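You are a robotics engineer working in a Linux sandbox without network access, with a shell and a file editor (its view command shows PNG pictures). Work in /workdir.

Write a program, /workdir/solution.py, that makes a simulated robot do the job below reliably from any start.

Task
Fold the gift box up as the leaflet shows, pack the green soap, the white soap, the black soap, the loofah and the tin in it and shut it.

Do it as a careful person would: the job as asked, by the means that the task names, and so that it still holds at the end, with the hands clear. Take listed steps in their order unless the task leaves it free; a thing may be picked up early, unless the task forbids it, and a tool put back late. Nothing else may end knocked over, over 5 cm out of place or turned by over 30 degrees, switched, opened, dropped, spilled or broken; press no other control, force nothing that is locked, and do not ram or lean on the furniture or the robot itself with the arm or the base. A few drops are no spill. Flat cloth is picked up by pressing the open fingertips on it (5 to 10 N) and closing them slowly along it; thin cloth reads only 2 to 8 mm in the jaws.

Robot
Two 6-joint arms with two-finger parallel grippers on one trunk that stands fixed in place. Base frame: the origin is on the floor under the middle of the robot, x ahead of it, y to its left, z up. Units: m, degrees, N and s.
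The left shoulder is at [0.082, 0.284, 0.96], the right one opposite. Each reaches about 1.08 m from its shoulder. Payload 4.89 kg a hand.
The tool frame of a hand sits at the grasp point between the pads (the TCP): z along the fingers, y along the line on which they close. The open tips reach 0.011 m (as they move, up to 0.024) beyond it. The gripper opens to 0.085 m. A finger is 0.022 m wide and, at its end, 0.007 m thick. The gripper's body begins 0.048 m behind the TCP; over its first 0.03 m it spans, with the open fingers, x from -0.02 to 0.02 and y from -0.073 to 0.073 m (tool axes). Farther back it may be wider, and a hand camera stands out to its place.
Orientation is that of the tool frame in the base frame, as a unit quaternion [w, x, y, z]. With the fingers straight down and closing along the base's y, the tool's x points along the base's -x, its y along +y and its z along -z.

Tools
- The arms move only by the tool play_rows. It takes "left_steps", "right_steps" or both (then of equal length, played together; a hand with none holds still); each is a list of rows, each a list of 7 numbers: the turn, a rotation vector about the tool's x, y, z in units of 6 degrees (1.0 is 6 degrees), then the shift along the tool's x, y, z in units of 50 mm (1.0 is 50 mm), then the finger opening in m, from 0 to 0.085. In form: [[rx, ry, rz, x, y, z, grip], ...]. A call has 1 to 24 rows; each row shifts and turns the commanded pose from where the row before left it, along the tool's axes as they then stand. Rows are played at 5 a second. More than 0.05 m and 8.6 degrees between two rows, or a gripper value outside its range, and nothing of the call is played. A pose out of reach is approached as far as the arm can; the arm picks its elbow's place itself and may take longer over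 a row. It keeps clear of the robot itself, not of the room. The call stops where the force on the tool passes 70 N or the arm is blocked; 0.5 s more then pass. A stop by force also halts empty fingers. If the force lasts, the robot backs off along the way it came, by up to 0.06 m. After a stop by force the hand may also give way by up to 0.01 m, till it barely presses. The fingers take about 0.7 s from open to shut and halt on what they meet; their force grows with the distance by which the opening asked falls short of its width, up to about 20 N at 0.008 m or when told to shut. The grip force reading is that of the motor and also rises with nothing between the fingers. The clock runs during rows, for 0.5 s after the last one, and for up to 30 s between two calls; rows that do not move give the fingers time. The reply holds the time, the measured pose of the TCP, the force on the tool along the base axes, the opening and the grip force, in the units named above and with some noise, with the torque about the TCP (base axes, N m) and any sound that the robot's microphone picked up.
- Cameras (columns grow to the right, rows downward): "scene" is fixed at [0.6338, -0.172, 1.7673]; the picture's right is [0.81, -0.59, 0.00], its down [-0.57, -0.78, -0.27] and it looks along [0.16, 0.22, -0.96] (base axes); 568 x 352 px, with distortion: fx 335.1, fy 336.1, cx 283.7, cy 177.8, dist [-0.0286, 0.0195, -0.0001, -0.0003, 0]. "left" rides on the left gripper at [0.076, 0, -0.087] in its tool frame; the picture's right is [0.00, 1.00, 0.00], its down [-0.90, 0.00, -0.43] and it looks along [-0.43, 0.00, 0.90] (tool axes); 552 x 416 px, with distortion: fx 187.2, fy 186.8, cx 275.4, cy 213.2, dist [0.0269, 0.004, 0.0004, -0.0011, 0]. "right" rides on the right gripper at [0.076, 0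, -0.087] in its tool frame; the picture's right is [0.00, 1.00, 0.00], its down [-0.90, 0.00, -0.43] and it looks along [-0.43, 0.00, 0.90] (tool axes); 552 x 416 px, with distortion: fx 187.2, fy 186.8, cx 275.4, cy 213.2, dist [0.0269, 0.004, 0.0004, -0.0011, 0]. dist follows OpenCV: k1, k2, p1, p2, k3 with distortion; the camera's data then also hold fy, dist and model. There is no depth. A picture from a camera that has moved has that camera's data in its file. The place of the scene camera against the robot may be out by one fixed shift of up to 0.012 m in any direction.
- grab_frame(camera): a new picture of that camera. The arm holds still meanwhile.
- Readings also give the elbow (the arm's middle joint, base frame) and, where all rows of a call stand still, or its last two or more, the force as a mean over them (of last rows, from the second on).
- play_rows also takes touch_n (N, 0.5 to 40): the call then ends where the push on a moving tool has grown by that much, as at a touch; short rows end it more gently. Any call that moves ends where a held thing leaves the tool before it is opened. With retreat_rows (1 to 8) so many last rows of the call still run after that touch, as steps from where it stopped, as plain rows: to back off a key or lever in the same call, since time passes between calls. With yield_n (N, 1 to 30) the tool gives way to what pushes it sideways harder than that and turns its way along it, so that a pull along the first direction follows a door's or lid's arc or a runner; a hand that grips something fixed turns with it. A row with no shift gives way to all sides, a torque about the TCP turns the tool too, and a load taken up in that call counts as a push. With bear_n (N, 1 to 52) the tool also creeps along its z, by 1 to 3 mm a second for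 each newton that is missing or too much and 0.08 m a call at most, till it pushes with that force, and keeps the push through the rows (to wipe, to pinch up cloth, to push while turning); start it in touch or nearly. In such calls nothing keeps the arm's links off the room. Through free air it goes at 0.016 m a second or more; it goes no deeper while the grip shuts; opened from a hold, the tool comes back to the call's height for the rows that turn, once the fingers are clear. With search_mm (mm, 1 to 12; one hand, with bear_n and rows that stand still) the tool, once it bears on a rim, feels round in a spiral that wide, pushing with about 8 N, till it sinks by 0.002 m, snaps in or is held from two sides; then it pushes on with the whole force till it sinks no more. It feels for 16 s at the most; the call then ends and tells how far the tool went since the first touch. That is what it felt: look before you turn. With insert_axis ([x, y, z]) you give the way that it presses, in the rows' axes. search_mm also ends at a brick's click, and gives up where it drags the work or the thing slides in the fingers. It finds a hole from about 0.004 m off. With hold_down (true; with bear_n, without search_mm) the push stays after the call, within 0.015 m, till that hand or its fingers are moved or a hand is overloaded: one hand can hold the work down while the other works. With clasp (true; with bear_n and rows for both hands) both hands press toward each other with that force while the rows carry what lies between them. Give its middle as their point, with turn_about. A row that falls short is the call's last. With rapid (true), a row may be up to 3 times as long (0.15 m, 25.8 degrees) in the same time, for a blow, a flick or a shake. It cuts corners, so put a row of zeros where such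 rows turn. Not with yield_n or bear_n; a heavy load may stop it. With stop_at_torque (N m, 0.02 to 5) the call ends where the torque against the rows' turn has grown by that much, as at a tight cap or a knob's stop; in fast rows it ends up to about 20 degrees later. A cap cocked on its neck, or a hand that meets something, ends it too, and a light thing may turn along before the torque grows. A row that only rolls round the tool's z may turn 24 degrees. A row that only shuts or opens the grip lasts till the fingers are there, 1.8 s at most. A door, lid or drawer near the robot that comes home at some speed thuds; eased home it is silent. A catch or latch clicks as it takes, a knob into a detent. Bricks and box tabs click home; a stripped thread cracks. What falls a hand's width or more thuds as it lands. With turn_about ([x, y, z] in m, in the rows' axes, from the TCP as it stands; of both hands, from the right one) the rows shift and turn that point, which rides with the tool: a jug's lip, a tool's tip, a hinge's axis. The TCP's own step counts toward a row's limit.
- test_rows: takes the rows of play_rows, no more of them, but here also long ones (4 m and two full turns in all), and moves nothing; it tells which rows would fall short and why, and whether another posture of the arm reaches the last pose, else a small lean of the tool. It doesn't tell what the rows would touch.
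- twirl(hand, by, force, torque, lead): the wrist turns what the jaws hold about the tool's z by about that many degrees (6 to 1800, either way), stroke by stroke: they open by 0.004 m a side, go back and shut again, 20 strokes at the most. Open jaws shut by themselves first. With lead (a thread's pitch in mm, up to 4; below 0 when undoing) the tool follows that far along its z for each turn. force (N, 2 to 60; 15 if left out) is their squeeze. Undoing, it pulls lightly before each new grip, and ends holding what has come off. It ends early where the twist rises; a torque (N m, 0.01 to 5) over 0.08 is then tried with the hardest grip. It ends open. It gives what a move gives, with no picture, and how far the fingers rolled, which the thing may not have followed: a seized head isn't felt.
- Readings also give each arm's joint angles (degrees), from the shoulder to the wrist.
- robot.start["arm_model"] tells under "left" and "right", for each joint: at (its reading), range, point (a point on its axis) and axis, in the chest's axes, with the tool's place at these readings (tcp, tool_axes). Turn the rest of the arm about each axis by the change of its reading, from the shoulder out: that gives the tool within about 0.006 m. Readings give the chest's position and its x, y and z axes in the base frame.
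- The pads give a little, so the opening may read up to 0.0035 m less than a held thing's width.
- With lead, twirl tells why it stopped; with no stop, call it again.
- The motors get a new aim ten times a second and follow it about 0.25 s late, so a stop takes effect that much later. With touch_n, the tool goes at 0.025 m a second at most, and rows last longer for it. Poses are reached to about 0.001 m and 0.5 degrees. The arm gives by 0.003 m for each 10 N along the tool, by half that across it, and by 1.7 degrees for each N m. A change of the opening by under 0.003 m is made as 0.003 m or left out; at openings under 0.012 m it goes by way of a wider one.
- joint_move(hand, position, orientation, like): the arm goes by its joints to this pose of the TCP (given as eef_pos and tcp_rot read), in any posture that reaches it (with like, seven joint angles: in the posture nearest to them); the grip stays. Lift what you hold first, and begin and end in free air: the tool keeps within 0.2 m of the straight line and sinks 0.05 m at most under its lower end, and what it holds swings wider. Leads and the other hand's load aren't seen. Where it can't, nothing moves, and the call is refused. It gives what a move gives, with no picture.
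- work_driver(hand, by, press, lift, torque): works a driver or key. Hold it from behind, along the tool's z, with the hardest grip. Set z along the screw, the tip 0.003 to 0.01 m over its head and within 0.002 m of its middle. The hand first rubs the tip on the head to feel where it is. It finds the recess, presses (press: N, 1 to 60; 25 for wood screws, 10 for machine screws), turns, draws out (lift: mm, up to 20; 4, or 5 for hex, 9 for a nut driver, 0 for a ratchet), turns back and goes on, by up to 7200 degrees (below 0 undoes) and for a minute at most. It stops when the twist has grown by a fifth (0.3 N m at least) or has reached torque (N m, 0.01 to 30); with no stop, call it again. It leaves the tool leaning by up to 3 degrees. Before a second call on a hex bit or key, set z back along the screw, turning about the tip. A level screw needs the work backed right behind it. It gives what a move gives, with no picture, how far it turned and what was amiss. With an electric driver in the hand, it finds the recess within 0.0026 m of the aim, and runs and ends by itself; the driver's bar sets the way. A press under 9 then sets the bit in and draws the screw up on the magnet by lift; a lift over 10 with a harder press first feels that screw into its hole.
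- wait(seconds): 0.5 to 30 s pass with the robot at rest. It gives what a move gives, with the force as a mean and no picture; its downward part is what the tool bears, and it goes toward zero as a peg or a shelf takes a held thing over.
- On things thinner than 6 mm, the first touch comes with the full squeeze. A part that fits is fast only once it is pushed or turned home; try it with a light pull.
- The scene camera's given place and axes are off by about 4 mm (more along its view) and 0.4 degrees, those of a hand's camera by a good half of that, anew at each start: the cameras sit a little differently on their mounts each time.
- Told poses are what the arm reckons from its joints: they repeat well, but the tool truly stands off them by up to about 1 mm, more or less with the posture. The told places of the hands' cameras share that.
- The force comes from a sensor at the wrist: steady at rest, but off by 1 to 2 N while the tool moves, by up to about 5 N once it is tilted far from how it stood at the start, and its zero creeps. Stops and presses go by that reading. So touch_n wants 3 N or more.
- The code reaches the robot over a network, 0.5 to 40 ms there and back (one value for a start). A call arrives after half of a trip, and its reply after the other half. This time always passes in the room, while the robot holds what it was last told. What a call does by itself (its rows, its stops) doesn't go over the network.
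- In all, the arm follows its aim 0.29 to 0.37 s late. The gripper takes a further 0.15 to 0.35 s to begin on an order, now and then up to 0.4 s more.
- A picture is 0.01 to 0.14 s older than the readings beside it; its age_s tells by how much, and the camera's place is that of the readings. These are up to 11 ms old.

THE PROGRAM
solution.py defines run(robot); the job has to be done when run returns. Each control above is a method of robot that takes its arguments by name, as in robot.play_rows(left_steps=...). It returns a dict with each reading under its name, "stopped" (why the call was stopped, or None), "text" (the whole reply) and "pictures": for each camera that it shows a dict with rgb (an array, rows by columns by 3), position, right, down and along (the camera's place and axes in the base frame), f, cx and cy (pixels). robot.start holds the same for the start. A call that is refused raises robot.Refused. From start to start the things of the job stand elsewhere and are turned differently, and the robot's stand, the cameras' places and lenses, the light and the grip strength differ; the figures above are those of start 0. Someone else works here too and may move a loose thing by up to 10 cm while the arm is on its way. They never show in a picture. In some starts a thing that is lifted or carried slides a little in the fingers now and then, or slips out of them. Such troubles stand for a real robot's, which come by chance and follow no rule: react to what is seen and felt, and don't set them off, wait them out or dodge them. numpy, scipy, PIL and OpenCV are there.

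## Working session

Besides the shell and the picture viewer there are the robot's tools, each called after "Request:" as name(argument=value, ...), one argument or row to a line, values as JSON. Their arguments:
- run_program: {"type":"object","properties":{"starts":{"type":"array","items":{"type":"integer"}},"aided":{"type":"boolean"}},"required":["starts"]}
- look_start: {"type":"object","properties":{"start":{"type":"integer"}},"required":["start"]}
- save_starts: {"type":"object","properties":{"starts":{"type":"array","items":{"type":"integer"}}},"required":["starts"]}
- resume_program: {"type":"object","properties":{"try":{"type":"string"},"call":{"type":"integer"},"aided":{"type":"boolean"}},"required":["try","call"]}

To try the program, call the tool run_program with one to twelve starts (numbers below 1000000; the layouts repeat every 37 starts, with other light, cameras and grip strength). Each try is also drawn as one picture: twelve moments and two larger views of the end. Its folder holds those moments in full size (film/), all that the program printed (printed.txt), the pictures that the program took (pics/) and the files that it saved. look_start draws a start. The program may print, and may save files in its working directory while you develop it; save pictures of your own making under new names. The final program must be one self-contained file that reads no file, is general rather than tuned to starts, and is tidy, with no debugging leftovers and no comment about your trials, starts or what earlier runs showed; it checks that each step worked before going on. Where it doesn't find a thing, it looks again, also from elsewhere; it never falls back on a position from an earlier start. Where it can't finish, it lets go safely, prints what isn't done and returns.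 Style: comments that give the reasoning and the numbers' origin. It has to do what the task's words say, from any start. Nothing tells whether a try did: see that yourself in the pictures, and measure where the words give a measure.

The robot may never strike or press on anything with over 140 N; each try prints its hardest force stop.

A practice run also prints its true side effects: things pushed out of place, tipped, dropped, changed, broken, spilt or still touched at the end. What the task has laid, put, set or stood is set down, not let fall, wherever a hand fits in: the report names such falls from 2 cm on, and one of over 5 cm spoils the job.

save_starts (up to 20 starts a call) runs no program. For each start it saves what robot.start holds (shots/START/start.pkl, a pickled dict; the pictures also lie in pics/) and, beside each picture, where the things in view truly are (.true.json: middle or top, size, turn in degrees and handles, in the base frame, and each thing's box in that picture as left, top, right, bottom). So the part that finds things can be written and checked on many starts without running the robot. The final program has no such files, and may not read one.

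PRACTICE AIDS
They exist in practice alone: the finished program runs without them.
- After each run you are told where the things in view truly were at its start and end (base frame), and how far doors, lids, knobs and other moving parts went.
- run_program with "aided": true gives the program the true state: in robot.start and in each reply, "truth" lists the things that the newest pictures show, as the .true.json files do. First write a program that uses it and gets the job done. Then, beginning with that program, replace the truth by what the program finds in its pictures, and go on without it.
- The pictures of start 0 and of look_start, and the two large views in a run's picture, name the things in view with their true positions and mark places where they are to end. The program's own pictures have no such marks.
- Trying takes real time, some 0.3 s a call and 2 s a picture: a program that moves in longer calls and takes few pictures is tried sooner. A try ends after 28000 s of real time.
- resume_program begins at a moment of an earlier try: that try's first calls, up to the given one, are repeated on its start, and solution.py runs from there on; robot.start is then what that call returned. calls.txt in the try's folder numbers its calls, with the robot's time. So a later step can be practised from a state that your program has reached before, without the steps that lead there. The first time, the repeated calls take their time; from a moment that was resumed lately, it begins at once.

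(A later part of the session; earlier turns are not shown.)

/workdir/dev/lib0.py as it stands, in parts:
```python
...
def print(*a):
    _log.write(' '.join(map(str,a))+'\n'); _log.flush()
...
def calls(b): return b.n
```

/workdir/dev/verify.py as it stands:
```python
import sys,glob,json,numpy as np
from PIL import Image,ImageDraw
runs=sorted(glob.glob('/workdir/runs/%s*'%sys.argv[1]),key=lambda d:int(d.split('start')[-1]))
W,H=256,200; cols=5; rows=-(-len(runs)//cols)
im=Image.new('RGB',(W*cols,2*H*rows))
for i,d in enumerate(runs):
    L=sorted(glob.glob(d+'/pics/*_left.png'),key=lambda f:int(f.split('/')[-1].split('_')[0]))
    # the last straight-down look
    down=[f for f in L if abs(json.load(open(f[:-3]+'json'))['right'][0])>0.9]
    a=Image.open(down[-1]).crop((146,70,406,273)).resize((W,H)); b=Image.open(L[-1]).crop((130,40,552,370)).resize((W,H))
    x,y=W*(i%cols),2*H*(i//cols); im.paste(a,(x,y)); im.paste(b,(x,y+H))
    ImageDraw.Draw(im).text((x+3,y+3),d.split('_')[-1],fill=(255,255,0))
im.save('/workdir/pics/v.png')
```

Request:
run_program(
  starts=[1111,1154,1203,1242,1281,1320,1360,1402,1441,1479],
)

```text
start 1111: the program ran to its end; ended at 694 s after 365 calls; force stops 0; side effects: none; picture: runs/082_start1111/film.png
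truly, at the start (base frame, m): gift box middle [0.804, -0.039, 0.741], turned -173.0 degrees; green soap middle [0.758, 0.295, 0.758], turned -105.0 degrees; gift box inside top [0.805, -0.041, 0.743], turned -173.0 degrees; white soap middle [0.841, 0.267, 0.758], turned -116.0 degrees; black soap middle [0.924, 0.239, 0.758], turned -104.0 degrees; loofah middle [0.915, 0.329, 0.758], turned -109.0 degrees; tin middle [0.82, 0.362, 0.758], turned -109.0 degrees; gift box right back ear middle [0.697, -0.146, 0.741], turned to 0.0 degrees (shut 90.0, open 0.0); gift box right side middle [0.686, -0.053, 0.741], turned to 0.0 degrees (shut 90.0, open 0.0); gift box right lid wing middle [0.717, -0.237, 0.741], turned to 0.0 degrees (shut 90.0, open 0.0); gift box right front ear middle [0.675, 0.043, 0.741], turned to -0.0 degrees (shut 90.0, open 0.0); gift box back wall middle [0.815, -0.133, 0.741], turned to -0.0 degrees (shut 90.0, open 0.0); gift box lid middle [0.825, -0.221, 0.741], turned to 0.0 degrees (shut 90.0, open 0.0)
truly, at the end (base frame, m): gift box inside top [0.742, 0.013, 0.743], turned 180.0 degrees; gift box wall top middle [0.742, 0.083, 0.787], turned to 85.5 degrees (shut 90.0, open 0.0); gift box front wall middle [0.742, 0.086, 0.764], turned to 89.4 degrees (shut 90.0, open 0.0); gift box inner wall middle [0.742, 0.079, 0.765], turned to 93.6 degrees (shut 90.0, open 0.0); gift box lid flap middle [0.742, 0.075, 0.767], turned to 87.6 degrees (shut 90.0, open 0.0); gift box lid middle [0.742, 0.008, 0.786], turned to 92.3 degrees (shut 90.0, open 0.0); gift box left side middle [0.839, 0.014, 0.764], turned to 89.4 degrees (shut 90.0, open 0.0); gift box right lid wing middle [0.649, 0.011, 0.769], turned to 87.5 degrees (shut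 90.0, open 0.0); gift box right side middle [0.645, 0.015, 0.764], turned to 89.2 degrees (shut 90.0, open 0.0); goods board middle [0.853, 0.303, 0.744], turned -109.0 degrees; gift box back wall middle [0.742, -0.058, 0.764], turned to 88.3 degrees (shut 90.0, open 0.0); gift box leaflet middle [1.15, -0.073, 0.873], turned -96.0 degrees
truly, parts that move: gift box right back ear turns from 90 (shut) to 0 (open) degrees: 0 at the start, -51.6 to 153.6 on the way, 89.4 at the end; gift box right side turns from 90 (shut) to 0 (open) degrees: 0 at the start, 0 to 152.5 on the way, 89.2 at the end; gift box right lid wing turns from 90 (shut) to 0 (open) degrees: 0 at the start, 0 to 148.6 on the way, 87.5 at the end; gift box right front ear turns from 90 (shut) to 0 (open) degrees: -0 at the start, -51.6 to 152.4 on the way, 89.6 at the end; gift box back wall turns from 90 (shut) to 0 (open) degrees: -0 at the start, -0 to 90.8 on the way, 88.3 at the end; gift box lid turns from 90 (shut) to 0 (open) degrees: 0 at the start, -0.8 to 92.3 on the way, 92.3 at the end; gift box wall top turns from 90 (shut) to 0 (open) degrees: -0 at the start, -0.1 to 98.7 on the way, 85.5 at the end; gift box inner wall turns from 90 (shut) to 0 (open) degrees: 0 at the start, 0 to 108.2 on the way, 93.6 at the end
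The box is folded, packed and shut.

start 1154: the program ran to its end; ended at 718 s after 377 calls; force stops 0; side effects: none; picture: runs/082_start1154/film.png
truly, at the start (base frame, m): gift box middle [0.784, -0.012, 0.741], turned -153.0 degrees; green soap middle [0.763, 0.256, 0.758], turned -91.0 degrees; gift box inside top [0.785, -0.014, 0.743], turned -153.0 degrees; white soap middle [0.85, 0.249, 0.758], turned -102.0 degrees; black soap middle [0.938, 0.242, 0.758], turned -90.0 degrees; loofah middle [0.907, 0.327, 0.758], turned -95.0 degrees; tin middle [0.807, 0.335, 0.758], turned -95.0 degrees; gift box right side middle [0.677, -0.066, 0.741], turned to 0.0 degrees (shut 90.0, open 0.0); gift box right back ear middle [0.719, -0.149, 0.741], turned to 0.0 degrees (shut 90.0, open 0.0); gift box right front ear middle [0.634, 0.021, 0.741], turned to -0.0 degrees (shut 90.0, open 0.0); gift box right lid wing middle [0.77, -0.228, 0.741], turned to 0.0 degrees (shut 90.0, open 0.0); gift box back wall middle [0.826, -0.097, 0.741], turned to -0.0 degrees (shut 90.0, open 0.0); gift box front wall middle [0.742, 0.072, 0.741], turned to -0.0 degrees (shut 90.0, open 0.0); gift box wall top middle [0.73, 0.095, 0.741], turned to -0.0 degrees (shut 90.0, open 0.0); gift box inner wall middle [0.719, 0.118, 0.741], turned to 0.0 degrees (shut 90.0, open 0.0); gift box lid middle [0.866, -0.176, 0.741], turned to 0.0 degrees (shut 90.0, open 0.0)
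truly, at the end (base frame, m): gift box inside top [0.74, 0.011, 0.743], turned -180.0 degrees; gift box wall top middle [0.74, 0.081, 0.787], turned to 87.8 degrees (shut 90.0, open 0.0); gift box front wall middle [0.74, 0.084, 0.764], turned to 89.3 degrees (shut 90.0, open 0.0); gift box inner wall middle [0.74, 0.077, 0.765], turned to 91.3 degrees (shut 90.0, open 0.0); gift box lid flap middle [0.74, 0.074, 0.767], turned to 88.4 degrees (shut 90.0, open 0.0); gift box lid middle [0.74, 0.007, 0.786], turned to 91.6 degrees (shut 90.0, open 0.0); gift box left side middle [0.837, 0.013, 0.764], turned to 89.1 degrees (shut 90.0, open 0.0); gift box right lid wing middle [0.648, 0.009, 0.769], turned to 87.5 degrees (shut 90.0, open 0.0); goods board middle [0.853, 0.286, 0.744], turned -95.0 degrees; gift box right side middle [0.643, 0.013, 0.764], turned to 89.2 degrees (shut 90.0, open 0.0); gift box back wall middle [0.74, -0.059, 0.764], turned to 89.1 degrees (shut 90.0, open 0.0); gift box leaflet middle [1.143, -0.027, 0.873], turned -95.0 degrees
truly, parts that move: gift box right side turns from 90 (shut) to 0 (open) degrees: 0 at the start, 0 to 153.6 on the way, 89.2 at the end; gift box right back ear turns from 90 (shut) to 0 (open) degrees: 0 at the start, -55.5 to 152.9 on the way, 89.5 at the end; gift box right front ear turns from 90 (shut) to 0 (open) degrees: -0 at the start, -55.6 to 153 on the way, 89.6 at the end; gift box right lid wing turns from 90 (shut) to 0 (open) degrees: 0 at the start, -0.1 to 147.6 on the way, 87.5 at the end; gift box back wall turns from 90 (shut) to 0 (open) degrees: -0 at the start, -0 to 90.8 on the way, 89.1 at the end; gift box front wall turns from 90 (shut) to 0 (open) degrees: -0 at the start, -0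 to 90.6 on the way, 89.3 at the end; gift box wall top turns from 90 (shut) to 0 (open) degrees: -0 at the start, -0.1 to 98.6 on the way, 87.8 at the end; gift box inner wall turns from 90 (shut) to 0 (open) degrees: 0 at the start, 0 to 108.9 on the way, 91.3 at the end
The box is folded, packed and shut.

start 1203: the program ran to its end; ended at 731 s after 386 calls; force stops 0; side effects: none; picture: runs/082_start1203/film.png
truly, at the start (base frame, m): gift box middle [0.804, -0.018, 0.741], turned -167.0 degrees; green soap middle [0.734, 0.262, 0.758], turned -80.0 degrees; gift box inside top [0.804, -0.02, 0.743], turned -167.0 degrees; white soap middle [0.822, 0.271, 0.758], turned -91.0 degrees; black soap middle [0.909, 0.28, 0.758], turned -79.0 degrees; loofah middle [0.863, 0.359, 0.758], turned -84.0 degrees; tin middle [0.764, 0.349, 0.758], turned -84.0 degrees; gift box right side middle [0.688, -0.046, 0.741], turned to 0.0 degrees (shut 90.0, open 0.0); gift box right front ear middle [0.666, 0.049, 0.741], turned to -0.0 degrees (shut 90.0, open 0.0); gift box right back ear middle [0.71, -0.137, 0.741], turned to 0.0 degrees (shut 90.0, open 0.0); gift box front wall middle [0.782, 0.074, 0.741], turned to -0.0 degrees (shut 90.0, open 0.0); gift box wall top middle [0.776, 0.099, 0.741], turned to -0.0 degrees (shut 90.0, open 0.0); gift box inner wall middle [0.77, 0.124, 0.741], turned to 0.0 degrees (shut 90.0, open 0.0); gift box right lid wing middle [0.741, -0.224, 0.741], turned to 0.0 degrees (shut 90.0, open 0.0); gift box back wall middle [0.826, -0.11, 0.741], turned to -0.0 degrees (shut 90.0, open 0.0); goods board middle [0.818, 0.309, 0.744], turned -84.0 degrees
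truly, at the end (base frame, m): gift box inside top [0.741, 0.011, 0.743], turned 180.0 degrees; gift box wall top middle [0.741, 0.081, 0.787], turned to 85.3 degrees (shut 90.0, open 0.0); gift box front wall middle [0.741, 0.084, 0.764], turned to 89.4 degrees (shut 90.0, open 0.0); gift box inner wall middle [0.741, 0.077, 0.765], turned to 93.7 degrees (shut 90.0, open 0.0); gift box lid flap middle [0.741, 0.073, 0.767], turned to 87.4 degrees (shut 90.0, open 0.0); gift box lid middle [0.741, 0.006, 0.786], turned to 92.4 degrees (shut 90.0, open 0.0); gift box left side middle [0.837, 0.012, 0.764], turned to 90.7 degrees (shut 90.0, open 0.0); goods board middle [0.818, 0.309, 0.744], turned -84.0 degrees; gift box right lid wing middle [0.648, 0.009, 0.769], turned to 87.6 degrees (shut 90.0, open 0.0); gift box right side middle [0.644, 0.013, 0.764], turned to 89.2 degrees (shut 90.0, open 0.0); gift box back wall middle [0.741, -0.06, 0.764], turned to 88.2 degrees (shut 90.0, open 0.0); gift box leaflet middle [1.137, -0.037, 0.873], turned -106.0 degrees
truly, parts that move: gift box right side turns from 90 (shut) to 0 (open) degrees: 0 at the start, 0 to 153.2 on the way, 89.2 at the end; gift box right front ear turns from 90 (shut) to 0 (open) degrees: -0 at the start, -54.2 to 151.9 on the way, 89.6 at the end; gift box right back ear turns from 90 (shut) to 0 (open) degrees: 0 at the start, -54.2 to 153 on the way, 89.4 at the end; gift box front wall turns from 90 (shut) to 0 (open) degrees: -0 at the start, -0 to 90.6 on the way, 89.4 at the end; gift box wall top turns from 90 (shut) to 0 (open) degrees: -0 at the start, -0 to 98.9 on the way, 85.3 at the end; gift box inner wall turns from 90 (shut) to 0 (open) degrees: 0 at the start, 0 to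 108.8 on the way, 93.7 at the end; gift box right lid wing turns from 90 (shut) to 0 (open) degrees: 0 at the start, 0 to 149.1 on the way, 87.6 at the end; gift box back wall turns from 90 (shut) to 0 (open) degrees: -0 at the start, -0 to 90.9 on the way, 88.2 at the end
A good has slipped out of the fingers.
The black soap is not in its place yet, so it is looked for again.
The box is folded, packed and shut.

start 1242: the program ran to its end; ended at 686 s after 364 calls; force stops 0; side effects: none; picture: runs/082_start1242/film.png
truly, at the start (base frame, m): gift box middle [0.837, -0.049, 0.741], turned -178.0 degrees; green soap middle [0.751, 0.274, 0.758], turned -97.0 degrees; gift box inside top [0.837, -0.051, 0.743], turned -178.0 degrees; white soap middle [0.838, 0.257, 0.758], turned -108.0 degrees; black soap middle [0.924, 0.24, 0.758], turned -96.0 degrees; loofah middle [0.903, 0.329, 0.758], turned -101.0 degrees; tin middle [0.804, 0.348, 0.758], turned -101.0 degrees; gift box right back ear middle [0.721, -0.146, 0.741], turned to 0.0 degrees (shut 90.0, open 0.0); gift box right lid wing middle [0.733, -0.238, 0.741], turned to 0.0 degrees (shut 90.0, open 0.0); gift box right side middle [0.718, -0.052, 0.741], turned to 0.0 degrees (shut 90.0, open 0.0); gift box back wall middle [0.839, -0.143, 0.741], turned to -0.0 degrees (shut 90.0, open 0.0); gift box right front ear middle [0.715, 0.045, 0.741], turned to -0.0 degrees (shut 90.0, open 0.0); gift box lid middle [0.842, -0.232, 0.741], turned to 0.0 degrees (shut 90.0, open 0.0); goods board middle [0.845, 0.294, 0.744], turned -101.0 degrees; gift box lid flap middle [0.844, -0.317, 0.741], turned to 0.0 degrees (shut 90.0, open 0.0); gift box front wall middle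 [0.834, 0.045, 0.741], turned to -0.0 degrees (shut 90.0, open 0.0)
truly, at the end (base frame, m): gift box inside top [0.74, 0.01, 0.743], turned -180.0 degrees; gift box wall top middle [0.74, 0.08, 0.787], turned to 89.1 degrees (shut 90.0, open 0.0); gift box front wall middle [0.74, 0.083, 0.764], turned to 89.3 degrees (shut 90.0, open 0.0); gift box inner wall middle [0.74, 0.076, 0.765], turned to 90.0 degrees (shut 90.0, open 0.0); gift box lid flap middle [0.74, 0.072, 0.766], turned to 88.8 degrees (shut 90.0, open 0.0); gift box lid middle [0.74, 0.006, 0.785], turned to 91.3 degrees (shut 90.0, open 0.0); gift box left side middle [0.836, 0.011, 0.764], turned to 90.3 degrees (shut 90.0, open 0.0); goods board middle [0.845, 0.294, 0.744], turned -101.0 degrees; gift box right lid wing middle [0.647, 0.008, 0.768], turned to 87.5 degrees (shut 90.0, open 0.0); gift box right side middle [0.643, 0.011, 0.764], turned to 89.2 degrees (shut 90.0, open 0.0); gift box back wall middle [0.74, -0.06, 0.764], turned to 89.6 degrees (shut 90.0, open 0.0)
truly, parts that move: gift box right back ear turns from 90 (shut) to 0 (open) degrees: 0 at the start, -59.3 to 152.7 on the way, 89.5 at the end; gift box right lid wing turns from 90 (shut) to 0 (open) degrees: 0 at the start, 0 to 148.8 on the way, 87.5 at the end; gift box right side turns from 90 (shut) to 0 (open) degrees: 0 at the start, 0 to 154.7 on the way, 89.2 at the end; gift box back wall turns from 90 (shut) to 0 (open) degrees: -0 at the start, -0 to 90.9 on the way, 89.6 at the end; gift box right front ear turns from 90 (shut) to 0 (open) degrees: -0 at the start, -59.3 to 153.7 on the way, 89.6 at the end; gift box lid turns from 90 (shut) to 0 (open) degrees: 0 at the start, -0.7 to 91.3 on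 the way, 91.3 at the end; gift box lid flap turns from 90 (shut) to 0 (open) degrees: 0 at the start, -23.8 to 113.9 on the way, 88.8 at the end; gift box front wall turns from 90 (shut) to 0 (open) degrees: -0 at the start, -0 to 90.6 on the way, 89.3 at the end
The box is folded, packed and shut.

start 1281: the program ran to its end; ended at 700 s after 365 calls; force stops 0; side effects: none; picture: runs/082_start1281/film.png
truly, at the start (base frame, m): gift box middle [0.78, -0.039, 0.741], turned -170.0 degrees; green soap middle [0.711, 0.294, 0.758], turned -100.0 degrees; gift box inside top [0.781, -0.04, 0.743], turned -170.0 degrees; white soap middle [0.796, 0.273, 0.758], turned -111.0 degrees; black soap middle [0.881, 0.252, 0.758], turned -99.0 degrees; loofah middle [0.864, 0.342, 0.758], turned -104.0 degrees; tin middle [0.767, 0.365, 0.758], turned -104.0 degrees; goods board middle [0.805, 0.31, 0.744], turned -104.0 degrees; gift box right side middle [0.663, -0.06, 0.741], turned to 0.0 degrees (shut 90.0, open 0.0); gift box right back ear middle [0.68, -0.152, 0.741], turned to 0.0 degrees (shut 90.0, open 0.0); gift box right front ear middle [0.646, 0.035, 0.741], turned to -0.0 degrees (shut 90.0, open 0.0); gift box right lid wing middle [0.707, -0.241, 0.741], turned to 0.0 degrees (shut 90.0, open 0.0); gift box inner wall middle [0.754, 0.105, 0.741], turned to 0.0 degrees (shut 90.0, open 0.0); gift box back wall middle [0.797, -0.131, 0.741], turned to -0.0 degrees (shut 90.0, open 0.0); gift box front wall middle [0.763, 0.054, 0.741], turned to -0.0 degrees (shut 90.0, open 0.0); gift box wall top middle [0.759, 0.08, 0.741], turned to -0.0 degrees (shut 90.0, open 0.0)
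truly, at the end (base frame, m): gift box inside top [0.74, 0.013, 0.743], turned 179.0 degrees; gift box wall top middle [0.741, 0.083, 0.787], turned to 89.0 degrees (shut 90.0, open 0.0); gift box front wall middle [0.741, 0.086, 0.764], turned to 89.3 degrees (shut 90.0, open 0.0); gift box inner wall middle [0.741, 0.079, 0.765], turned to 90.1 degrees (shut 90.0, open 0.0); gift box lid flap middle [0.741, 0.075, 0.765], turned to 87.7 degrees (shut 90.0, open 0.0); gift box lid middle [0.74, 0.009, 0.785], turned to 92.3 degrees (shut 90.0, open 0.0); gift box left side middle [0.837, 0.013, 0.764], turned to 90.1 degrees (shut 90.0, open 0.0); goods board middle [0.805, 0.31, 0.744], turned -104.0 degrees; gift box right lid wing middle [0.648, 0.012, 0.768], turned to 87.5 degrees (shut 90.0, open 0.0); gift box right side middle [0.644, 0.015, 0.764], turned to 89.3 degrees (shut 90.0, open 0.0); gift box back wall middle [0.74, -0.058, 0.764], turned to 89.0 degrees (shut 90.0, open 0.0); gift box leaflet middle [1.152, -0.023, 0.873], turned -97.0 degrees
truly, parts that move: gift box right side turns from 90 (shut) to 0 (open) degrees: 0 at the start, 0 to 154.7 on the way, 89.3 at the end; gift box right back ear turns from 90 (shut) to 0 (open) degrees: 0 at the start, -59.1 to 153.6 on the way, 89.7 at the end; gift box right front ear turns from 90 (shut) to 0 (open) degrees: -0 at the start, -59.2 to 154.1 on the way, 89.6 at the end; gift box right lid wing turns from 90 (shut) to 0 (open) degrees: 0 at the start, 0 to 148.7 on the way, 87.5 at the end; gift box inner wall turns from 90 (shut) to 0 (open) degrees: 0 at the start, 0 to 108.7 on the way, 90.1 at the end; gift box back wall turns from 90 (shut) to 0 (open) degrees: -0 at the start, -0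 to 90.9 on the way, 89 at the end; gift box front wall turns from 90 (shut) to 0 (open) degrees: -0 at the start, -0 to 90.6 on the way, 89.3 at the end; gift box wall top turns from 90 (shut) to 0 (open) degrees: -0 at the start, -0 to 98.8 on the way, 89 at the end
The box is folded, packed and shut.

start 1320: the program ran to its end; ended at 729 s after 375 calls; force stops 0; side effects: none; picture: runs/082_start1320/film.png
truly, at the start (base frame, m): gift box middle [0.79, -0.007, 0.741], turned -159.0 degrees; green soap middle [0.756, 0.227, 0.758], turned -77.0 degrees; gift box inside top [0.79, -0.008, 0.743], turned -159.0 degrees; white soap middle [0.843, 0.241, 0.758], turned -88.0 degrees; black soap middle [0.93, 0.254, 0.758], turned -76.0 degrees; loofah middle [0.88, 0.331, 0.758], turned -81.0 degrees; tin middle [0.781, 0.315, 0.758], turned -81.0 degrees; gift box right side middle [0.678, -0.049, 0.741], turned to 0.0 degrees (shut 90.0, open 0.0); gift box right front ear middle [0.644, 0.042, 0.741], turned to -0.0 degrees (shut 90.0, open 0.0); gift box right back ear middle [0.712, -0.136, 0.741], turned to 0.0 degrees (shut 90.0, open 0.0); gift box right lid wing middle [0.754, -0.219, 0.741], turned to 0.0 degrees (shut 90.0, open 0.0); gift box front wall middle [0.757, 0.082, 0.741], turned to -0.0 degrees (shut 90.0, open 0.0); gift box inner wall middle [0.738, 0.13, 0.741], turned to 0.0 degrees (shut 90.0, open 0.0); gift box wall top middle [0.747, 0.106, 0.741], turned to -0.0 degrees (shut 90.0, open 0.0); gift box back wall middle [0.823, -0.095, 0.741], turned to -0.0 degrees (shut 90.0, open 0.0); goods board middle [0.838, 0.278, 0.744], turned -81.0 degrees
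truly, at the end (base frame, m): gift box inside top [0.741, 0.01, 0.743], turned -180.0 degrees; gift box wall top middle [0.741, 0.08, 0.787], turned to 87.5 degrees (shut 90.0, open 0.0); gift box front wall middle [0.741, 0.084, 0.764], turned to 89.3 degrees (shut 90.0, open 0.0); gift box inner wall middle [0.741, 0.076, 0.765], turned to 91.6 degrees (shut 90.0, open 0.0); gift box lid flap middle [0.741, 0.072, 0.767], turned to 86.1 degrees (shut 90.0, open 0.0); gift box lid middle [0.741, 0.005, 0.786], turned to 93.5 degrees (shut 90.0, open 0.0); goods board middle [0.837, 0.278, 0.744], turned -81.0 degrees; gift box left side middle [0.837, 0.012, 0.764], turned to 90.8 degrees (shut 90.0, open 0.0); gift box right lid wing middle [0.648, 0.007, 0.769], turned to 87.5 degrees (shut 90.0, open 0.0); gift box right side middle [0.644, 0.012, 0.764], turned to 89.3 degrees (shut 90.0, open 0.0); gift box back wall middle [0.741, -0.061, 0.764], turned to 87.2 degrees (shut 90.0, open 0.0); gift box leaflet middle [1.121, -0.03, 0.873], turned -96.0 degrees
truly, parts that move: gift box right side turns from 90 (shut) to 0 (open) degrees: 0 at the start, 0 to 154.8 on the way, 89.3 at the end; gift box right front ear turns from 90 (shut) to 0 (open) degrees: -0 at the start, -59.5 to 153.3 on the way, 89.6 at the end; gift box right back ear turns from 90 (shut) to 0 (open) degrees: 0 at the start, -59.4 to 151.7 on the way, 89.3 at the end; gift box right lid wing turns from 90 (shut) to 0 (open) degrees: 0 at the start, -0.2 to 148.5 on the way, 87.5 at the end; gift box front wall turns from 90 (shut) to 0 (open) degrees: -0 at the start, -0 to 90.6 on the way, 89.3 at the end; gift box inner wall turns from 90 (shut) to 0 (open) degrees: 0 at the start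, 0 to 108.3 on the way, 91.6 at the end; gift box wall top turns from 90 (shut) to 0 (open) degrees: -0 at the start, -0.1 to 98.7 on the way, 87.5 at the end; gift box back wall turns from 90 (shut) to 0 (open) degrees: -0 at the start, -0 to 90.7 on the way, 87.2 at the end
The box is folded, packed and shut.

start 1360: the program ran to its end; ended at 725 s after 365 calls; force stops 0; side effects: none; picture: runs/082_start1360/film.png
truly, at the start (base frame, m): gift box middle [0.827, -0.002, 0.741], turned 169.0 degrees; green soap middle [0.741, 0.241, 0.758], turned -61.0 degrees; gift box inside top [0.826, -0.004, 0.743], turned 169.0 degrees; white soap middle [0.82, 0.279, 0.758], turned -72.0 degrees; black soap middle [0.9, 0.316, 0.758], turned -60.0 degrees; loofah middle [0.83, 0.375, 0.758], turned -65.0 degrees; tin middle [0.739, 0.332, 0.758], turned -65.0 degrees; gift box right back ear middle [0.692, -0.071, 0.741], turned to 0.0 degrees (shut 90.0, open 0.0); gift box right lid wing middle [0.684, -0.163, 0.741], turned to 0.0 degrees (shut 90.0, open 0.0); gift box right side middle [0.71, 0.021, 0.741], turned to 0.0 degrees (shut 90.0, open 0.0); gift box back wall middle [0.808, -0.095, 0.741], turned to -0.0 degrees (shut 90.0, open 0.0); gift box lid middle [0.791, -0.182, 0.741], turned to 0.0 degrees (shut 90.0, open 0.0); gift box right front ear middle [0.729, 0.116, 0.741], turned to -0.0 degrees (shut 90.0, open 0.0); gift box lid flap middle [0.775, -0.265, 0.741], turned to 0.0 degrees (shut 90.0, open 0.0); gift box front wall middle [0.845, 0.09, 0.741], turned to -0.0 degrees (shut 90.0, open 0.0); gift box left lid wing middle [0.897, -0.206, 0.741], turned to 0.0 degrees (shut 90.0, open 0.0)
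truly, at the end (base frame, m): gift box inside top [0.74, 0.011, 0.743], turned 180.0 degrees; gift box wall top middle [0.74, 0.081, 0.786], turned to 92.0 degrees (shut 90.0, open 0.0); gift box front wall middle [0.74, 0.085, 0.764], turned to 89.4 degrees (shut 90.0, open 0.0); gift box inner wall middle [0.74, 0.077, 0.764], turned to 87.1 degrees (shut 90.0, open 0.0); gift box lid flap middle [0.74, 0.073, 0.766], turned to 86.0 degrees (shut 90.0, open 0.0); gift box lid middle [0.74, 0.006, 0.785], turned to 93.6 degrees (shut 90.0, open 0.0); gift box left side middle [0.836, 0.013, 0.764], turned to 90.8 degrees (shut 90.0, open 0.0); goods board middle [0.804, 0.313, 0.744], turned -65.0 degrees; gift box right lid wing middle [0.647, 0.008, 0.768], turned to 87.6 degrees (shut 90.0, open 0.0); gift box right side middle [0.643, 0.013, 0.764], turned to 89.4 degrees (shut 90.0, open 0.0); gift box back wall middle [0.74, -0.06, 0.764], turned to 87.4 degrees (shut 90.0, open 0.0); gift box leaflet middle [1.162, 0.002, 0.873], turned -89.0 degrees
truly, parts that move: gift box right back ear turns from 90 (shut) to 0 (open) degrees: 0 at the start, -58.4 to 152.3 on the way, 89.4 at the end; gift box right lid wing turns from 90 (shut) to 0 (open) degrees: 0 at the start, 0 to 148.8 on the way, 87.6 at the end; gift box right side turns from 90 (shut) to 0 (open) degrees: 0 at the start, 0 to 154.4 on the way, 89.4 at the end; gift box back wall turns from 90 (shut) to 0 (open) degrees: -0 at the start, -0 to 90.9 on the way, 87.4 at the end; gift box lid turns from 90 (shut) to 0 (open) degrees: 0 at the start, -0.7 to 93.6 on the way, 93.6 at the end; gift box right front ear turns from 90 (shut) to 0 (open) degrees: -0 at the start, -58.4 to 152.9 on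 the way, 89.6 at the end; gift box lid flap turns from 90 (shut) to 0 (open) degrees: 0 at the start, -23.3 to 113.8 on the way, 86 at the end; gift box front wall turns from 90 (shut) to 0 (open) degrees: -0 at the start, -0 to 90.6 on the way, 89.4 at the end
The box is folded, packed and shut.

start 1402: the program ran to its end; ended at 721 s after 374 calls; force stops 0; side effects: none; picture: runs/082_start1402/film.png
truly, at the start (base frame, m): gift box middle [0.797, -0.054, 0.741], turned 150.0 degrees; green soap middle [0.725, 0.26, 0.758], turned -98.0 degrees; gift box inside top [0.796, -0.056, 0.743], turned 150.0 degrees; white soap middle [0.811, 0.243, 0.758], turned -109.0 degrees; black soap middle [0.897, 0.225, 0.758], turned -97.0 degrees; loofah middle [0.877, 0.314, 0.758], turned -102.0 degrees; tin middle [0.779, 0.334, 0.758], turned -102.0 degrees; gift box right back ear middle [0.647, -0.075, 0.741], turned to 0.0 degrees (shut 90.0, open 0.0); gift box right lid wing middle [0.609, -0.159, 0.741], turned to 0.0 degrees (shut 90.0, open 0.0); gift box right side middle [0.695, 0.006, 0.741], turned to 0.0 degrees (shut 90.0, open 0.0); gift box back wall middle [0.75, -0.136, 0.741], turned to -0.0 degrees (shut 90.0, open 0.0); gift box lid middle [0.704, -0.212, 0.741], turned to -0.0 degrees (shut 90.0, open 0.0); gift box lid flap middle [0.662, -0.285, 0.741], turned to 0.0 degrees (shut 90.0, open 0.0); gift box right front ear middle [0.744, 0.089, 0.741], turned to -0.0 degrees (shut 90.0, open 0.0); gift box front wall middle [0.845, 0.027, 0.741], turned to -0.0 degrees (shut 90.0, open 0.0); gift box left lid wing middle [0.797, -0.27, 0.741], turned to 0.0 degrees (shut 90.0, open 0.0)
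truly, at the end (base frame, m): gift box inside top [0.741, 0.012, 0.743], turned 180.0 degrees; gift box wall top middle [0.741, 0.082, 0.787], turned to 88.8 degrees (shut 90.0, open 0.0); gift box front wall middle [0.741, 0.085, 0.764], turned to 89.3 degrees (shut 90.0, open 0.0); gift box inner wall middle [0.741, 0.078, 0.765], turned to 90.3 degrees (shut 90.0, open 0.0); gift box lid flap middle [0.741, 0.075, 0.766], turned to 88.1 degrees (shut 90.0, open 0.0); gift box lid middle [0.741, 0.008, 0.785], turned to 91.9 degrees (shut 90.0, open 0.0); goods board middle [0.819, 0.28, 0.744], turned -102.0 degrees; gift box left side middle [0.838, 0.013, 0.764], turned to 89.2 degrees (shut 90.0, open 0.0); gift box right lid wing middle [0.648, 0.011, 0.768], turned to 87.5 degrees (shut 90.0, open 0.0); gift box right side middle [0.644, 0.014, 0.764], turned to 89.2 degrees (shut 90.0, open 0.0); gift box back wall middle [0.741, -0.058, 0.764], turned to 89.0 degrees (shut 90.0, open 0.0)
truly, parts that move: gift box right back ear turns from 90 (shut) to 0 (open) degrees: 0 at the start, -55.7 to 152.6 on the way, 89.5 at the end; gift box right lid wing turns from 90 (shut) to 0 (open) degrees: 0 at the start, 0 to 147.9 on the way, 87.5 at the end; gift box right side turns from 90 (shut) to 0 (open) degrees: 0 at the start, 0 to 153.6 on the way, 89.2 at the end; gift box back wall turns from 90 (shut) to 0 (open) degrees: -0 at the start, -0 to 91.1 on the way, 89 at the end; gift box lid turns from 90 (shut) to 0 (open) degrees: -0 at the start, -0.6 to 91.9 on the way, 91.9 at the end; gift box lid flap turns from 90 (shut) to 0 (open) degrees: 0 at the start, -22 to 114.1 on the way, 88.1 at the end; gift box right front ear turns from 90 (shut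) to 0 (open) degrees: -0 at the start, -55.7 to 152 on the way, 89.6 at the end; gift box front wall turns from 90 (shut) to 0 (open) degrees: -0 at the start, -0 to 90.6 on the way, 89.3 at the end
The box is folded, packed and shut.

start 1441: the program ran to its end; ended at 722 s after 382 calls; force stops 0; side effects: none; picture: runs/082_start1441/film.png
truly, at the start (base frame, m): gift box middle [0.826, -0.019, 0.741], turned -177.0 degrees; green soap middle [0.722, 0.229, 0.758], turned -74.0 degrees; gift box inside top [0.826, -0.021, 0.743], turned -177.0 degrees; white soap middle [0.808, 0.246, 0.758], turned -85.0 degrees; black soap middle [0.894, 0.264, 0.758], turned -73.0 degrees; loofah middle [0.84, 0.338, 0.758], turned -78.0 degrees; tin middle [0.742, 0.318, 0.758], turned -78.0 degrees; goods board middle [0.8, 0.284, 0.744], turned -78.0 degrees; gift box right back ear middle [0.712, -0.12, 0.741], turned to 0.0 degrees (shut 90.0, open 0.0); gift box right lid wing middle [0.727, -0.211, 0.741], turned to 0.0 degrees (shut 90.0, open 0.0); gift box right side middle [0.707, -0.026, 0.741], turned to 0.0 degrees (shut 90.0, open 0.0); gift box right front ear middle [0.701, 0.071, 0.741], turned to -0.0 degrees (shut 90.0, open 0.0); gift box back wall middle [0.831, -0.113, 0.741], turned to -0.0 degrees (shut 90.0, open 0.0); gift box inner wall middle [0.818, 0.126, 0.741], turned to 0.0 degrees (shut 90.0, open 0.0); gift box lid middle [0.836, -0.202, 0.741], turned to 0.0 degrees (shut 90.0, open 0.0); gift box wall top middle [0.819, 0.101, 0.741], turned to -0.0 degrees (shut 90.0, open 0.0)
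truly, at the end (base frame, m): gift box inside top [0.741, 0.011, 0.743], turned 180.0 degrees; gift box wall top middle [0.741, 0.081, 0.787], turned to 88.6 degrees (shut 90.0, open 0.0); gift box front wall middle [0.741, 0.085, 0.764], turned to 89.3 degrees (shut 90.0, open 0.0); gift box inner wall middle [0.741, 0.077, 0.765], turned to 90.5 degrees (shut 90.0, open 0.0); gift box lid flap middle [0.741, 0.074, 0.767], turned to 88.3 degrees (shut 90.0, open 0.0); gift box lid middle [0.741, 0.007, 0.786], turned to 91.7 degrees (shut 90.0, open 0.0); goods board middle [0.801, 0.284, 0.744], turned -78.0 degrees; gift box left side middle [0.837, 0.012, 0.764], turned to 89.9 degrees (shut 90.0, open 0.0); gift box right lid wing middle [0.648, 0.01, 0.769], turned to 87.5 degrees (shut 90.0, open 0.0); gift box right side middle [0.644, 0.013, 0.764], turned to 89.2 degrees (shut 90.0, open 0.0); gift box back wall middle [0.74, -0.059, 0.764], turned to 89.0 degrees (shut 90.0, open 0.0)
truly, parts that move: gift box right back ear turns from 90 (shut) to 0 (open) degrees: 0 at the start, -51.9 to 153.4 on the way, 89.5 at the end; gift box right lid wing turns from 90 (shut) to 0 (open) degrees: 0 at the start, 0 to 146.7 on the way, 87.5 at the end; gift box right side turns from 90 (shut) to 0 (open) degrees: 0 at the start, 0 to 152.6 on the way, 89.2 at the end; gift box right front ear turns from 90 (shut) to 0 (open) degrees: -0 at the start, -51.9 to 153.3 on the way, 89.6 at the end; gift box back wall turns from 90 (shut) to 0 (open) degrees: -0 at the start, -0 to 90.9 on the way, 89 at the end; gift box inner wall turns from 90 (shut) to 0 (open) degrees: 0 at the start, 0 to 108.9 on the way, 90.5 at the end; gift box lid turns from 90 (shut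) to 0 (open) degrees: 0 at the start, -2.7 to 91.7 on the way, 91.7 at the end; gift box wall top turns from 90 (shut) to 0 (open) degrees: -0 at the start, -0.1 to 98.6 on the way, 88.6 at the end
The white soap is not in its place yet, so it is looked for again.
The box is folded, packed and shut.

start 1479: the program ran to its end; ended at 696 s after 365 calls; force stops 0; side effects: none; picture: runs/082_start1479/film.png
truly, at the start (base frame, m): gift box middle [0.812, -0.025, 0.741], turned 178.0 degrees; green soap middle [0.737, 0.238, 0.758], turned -86.0 degrees; gift box inside top [0.811, -0.027, 0.743], turned 178.0 degrees; white soap middle [0.825, 0.237, 0.758], turned -97.0 degrees; black soap middle [0.913, 0.236, 0.758], turned -85.0 degrees; loofah middle [0.875, 0.32, 0.758], turned -90.0 degrees; tin middle [0.775, 0.32, 0.758], turned -90.0 degrees; gift box right back ear middle [0.689, -0.114, 0.741], turned to 0.0 degrees (shut 90.0, open 0.0); gift box right side middle [0.692, -0.02, 0.741], turned to 0.0 degrees (shut 90.0, open 0.0); gift box right lid wing middle [0.695, -0.206, 0.741], turned to 0.0 degrees (shut 90.0, open 0.0); gift box right front ear middle [0.697, 0.077, 0.741], turned to -0.0 degrees (shut 90.0, open 0.0); gift box back wall middle [0.808, -0.119, 0.741], turned to -0.0 degrees (shut 90.0, open 0.0); gift box lid middle [0.804, -0.208, 0.741], turned to 0.0 degrees (shut 90.0, open 0.0); goods board middle [0.825, 0.275, 0.744], turned -90.0 degrees; gift box front wall middle [0.815, 0.069, 0.741], turned to -0.0 degrees (shut 90.0, open 0.0); gift box lid flap middle [0.8, -0.293, 0.741], turned to 0.0 degrees (shut 90.0, open 0.0)
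truly, at the end (base frame, m): gift box inside top [0.741, 0.01, 0.743], turned 180.0 degrees; gift box wall top middle [0.741, 0.08, 0.787], turned to 88.0 degrees (shut 90.0, open 0.0); gift box front wall middle [0.741, 0.084, 0.764], turned to 89.3 degrees (shut 90.0, open 0.0); gift box inner wall middle [0.741, 0.076, 0.765], turned to 91.1 degrees (shut 90.0, open 0.0); gift box lid flap middle [0.741, 0.072, 0.766], turned to 86.4 degrees (shut 90.0, open 0.0); gift box lid middle [0.741, 0.005, 0.786], turned to 93.2 degrees (shut 90.0, open 0.0); goods board middle [0.825, 0.275, 0.744], turned -90.0 degrees; gift box left side middle [0.838, 0.012, 0.764], turned to 89.3 degrees (shut 90.0, open 0.0); gift box right lid wing middle [0.649, 0.008, 0.769], turned to 87.5 degrees (shut 90.0, open 0.0); gift box right side middle [0.645, 0.012, 0.764], turned to 89.3 degrees (shut 90.0, open 0.0); gift box back wall middle [0.741, -0.061, 0.764], turned to 87.6 degrees (shut 90.0, open 0.0)
truly, parts that move: gift box right back ear turns from 90 (shut) to 0 (open) degrees: 0 at the start, -54.9 to 154.1 on the way, 90 at the end; gift box right side turns from 90 (shut) to 0 (open) degrees: 0 at the start, 0 to 153.4 on the way, 89.3 at the end; gift box right lid wing turns from 90 (shut) to 0 (open) degrees: 0 at the start, -0.1 to 148.7 on the way, 87.5 at the end; gift box right front ear turns from 90 (shut) to 0 (open) degrees: -0 at the start, -55 to 153.4 on the way, 89.6 at the end; gift box back wall turns from 90 (shut) to 0 (open) degrees: -0 at the start, -0 to 91.1 on the way, 87.6 at the end; gift box lid turns from 90 (shut) to 0 (open) degrees: 0 at the start, -0.5 to 93.2 on the way, 93.2 at the end; gift box front wall turns from 90 (shut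) to 0 (open) degrees: -0 at the start, -0 to 90.6 on the way, 89.3 at the end; gift box lid flap turns from 90 (shut) to 0 (open) degrees: 0 at the start, -23.5 to 114.1 on the way, 86.4 at the end
The box is folded, packed and shut.
```

```bash
cd /workdir && cmp solution.py dev/final_v2.py && cmp solution.py runs/082_start1111/solution.py && python3 dev/verify.py 082 && python3 - <<'E'
import glob
from PIL import Image
v=Image.open('pics/v.png'); im=Image.new('RGB',(1280,960)); im.paste(v,(0,0))
s=1441
F=sorted(glob.glob('runs/082_start%d/pics/*_*.png'%s),key=lambda f:int(f.split('/')[-1].split('_')[0]))[3:]
C=[l.split() for l in open('runs/082_start%d/calls.txt'%s)]; G=[i for i,c in enumerate(C) if c[-1]=='grab_frame']
first=next(i for i,c in enumerate(C) if c[-1]=='test_rows')
k=[k for k in range(len(G)-2) if G[k]>first and G[k+1]-G[k]==2 and G[k+2]-G[k+1]==1 and F[k].endswith('left.png')][0]
for i,f in enumerate([F[k-2],F[k],F[k+3]]): im.paste(Image.open(f).crop((76,20,476,320)).resize((213,160)),(213*i,800))
im.save('pics/v.png')
E
```

```text
(no output)
```

View /workdir/pics/v.png

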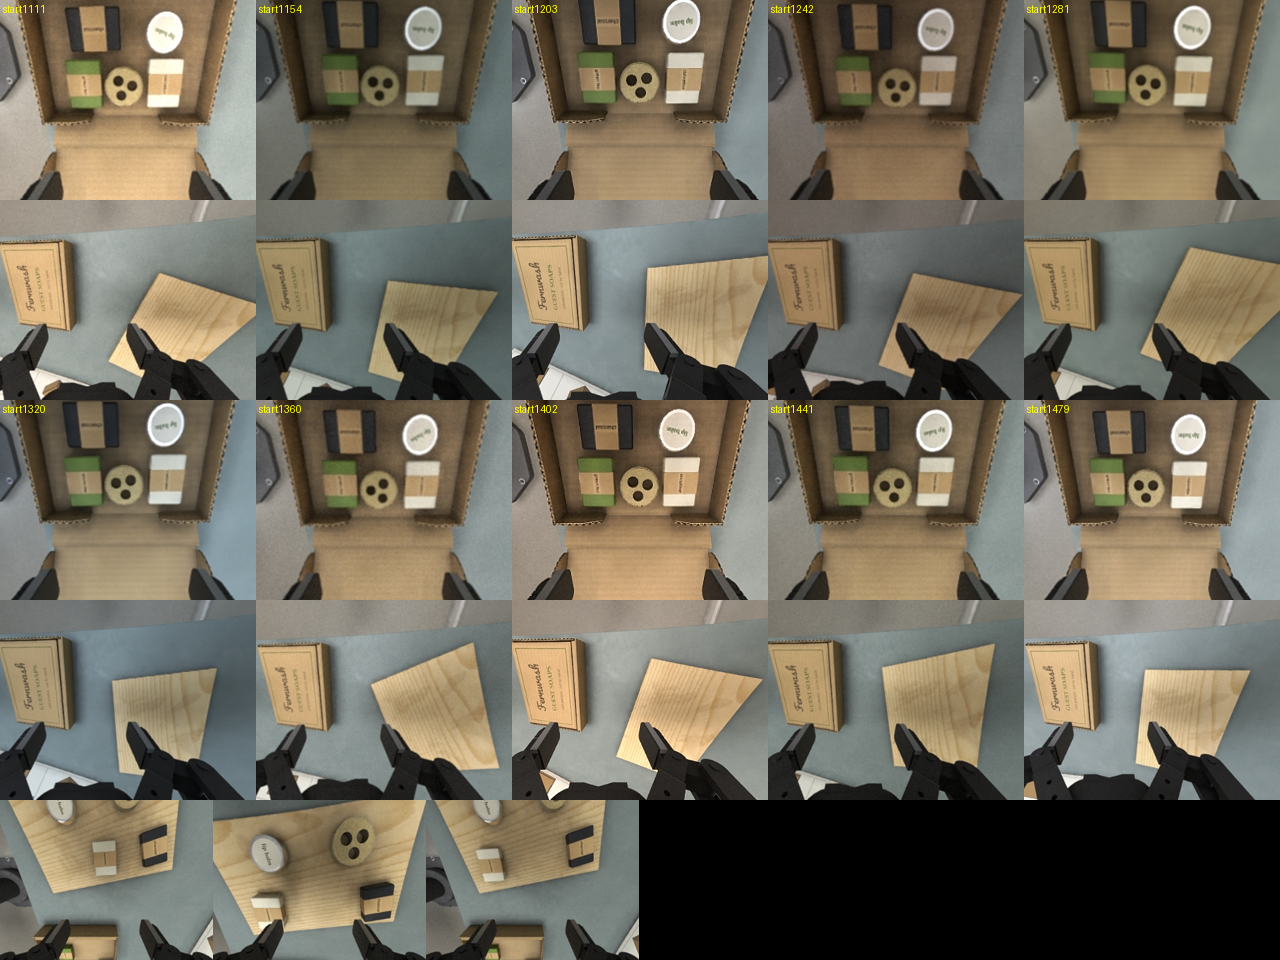

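```bash
cd /workdir && cmp solution.py dev/final_v2.py && echo identical && python3 -c "import ast;ast.parse(open('solution.py').read());print('parses')" && wc -l solution.py && grep -nE "open\(|truth|pickle|imwrite|imread|\.save\(|np\.load" solution.py | head
```

```text
identical
parses
1545 solution.py
```

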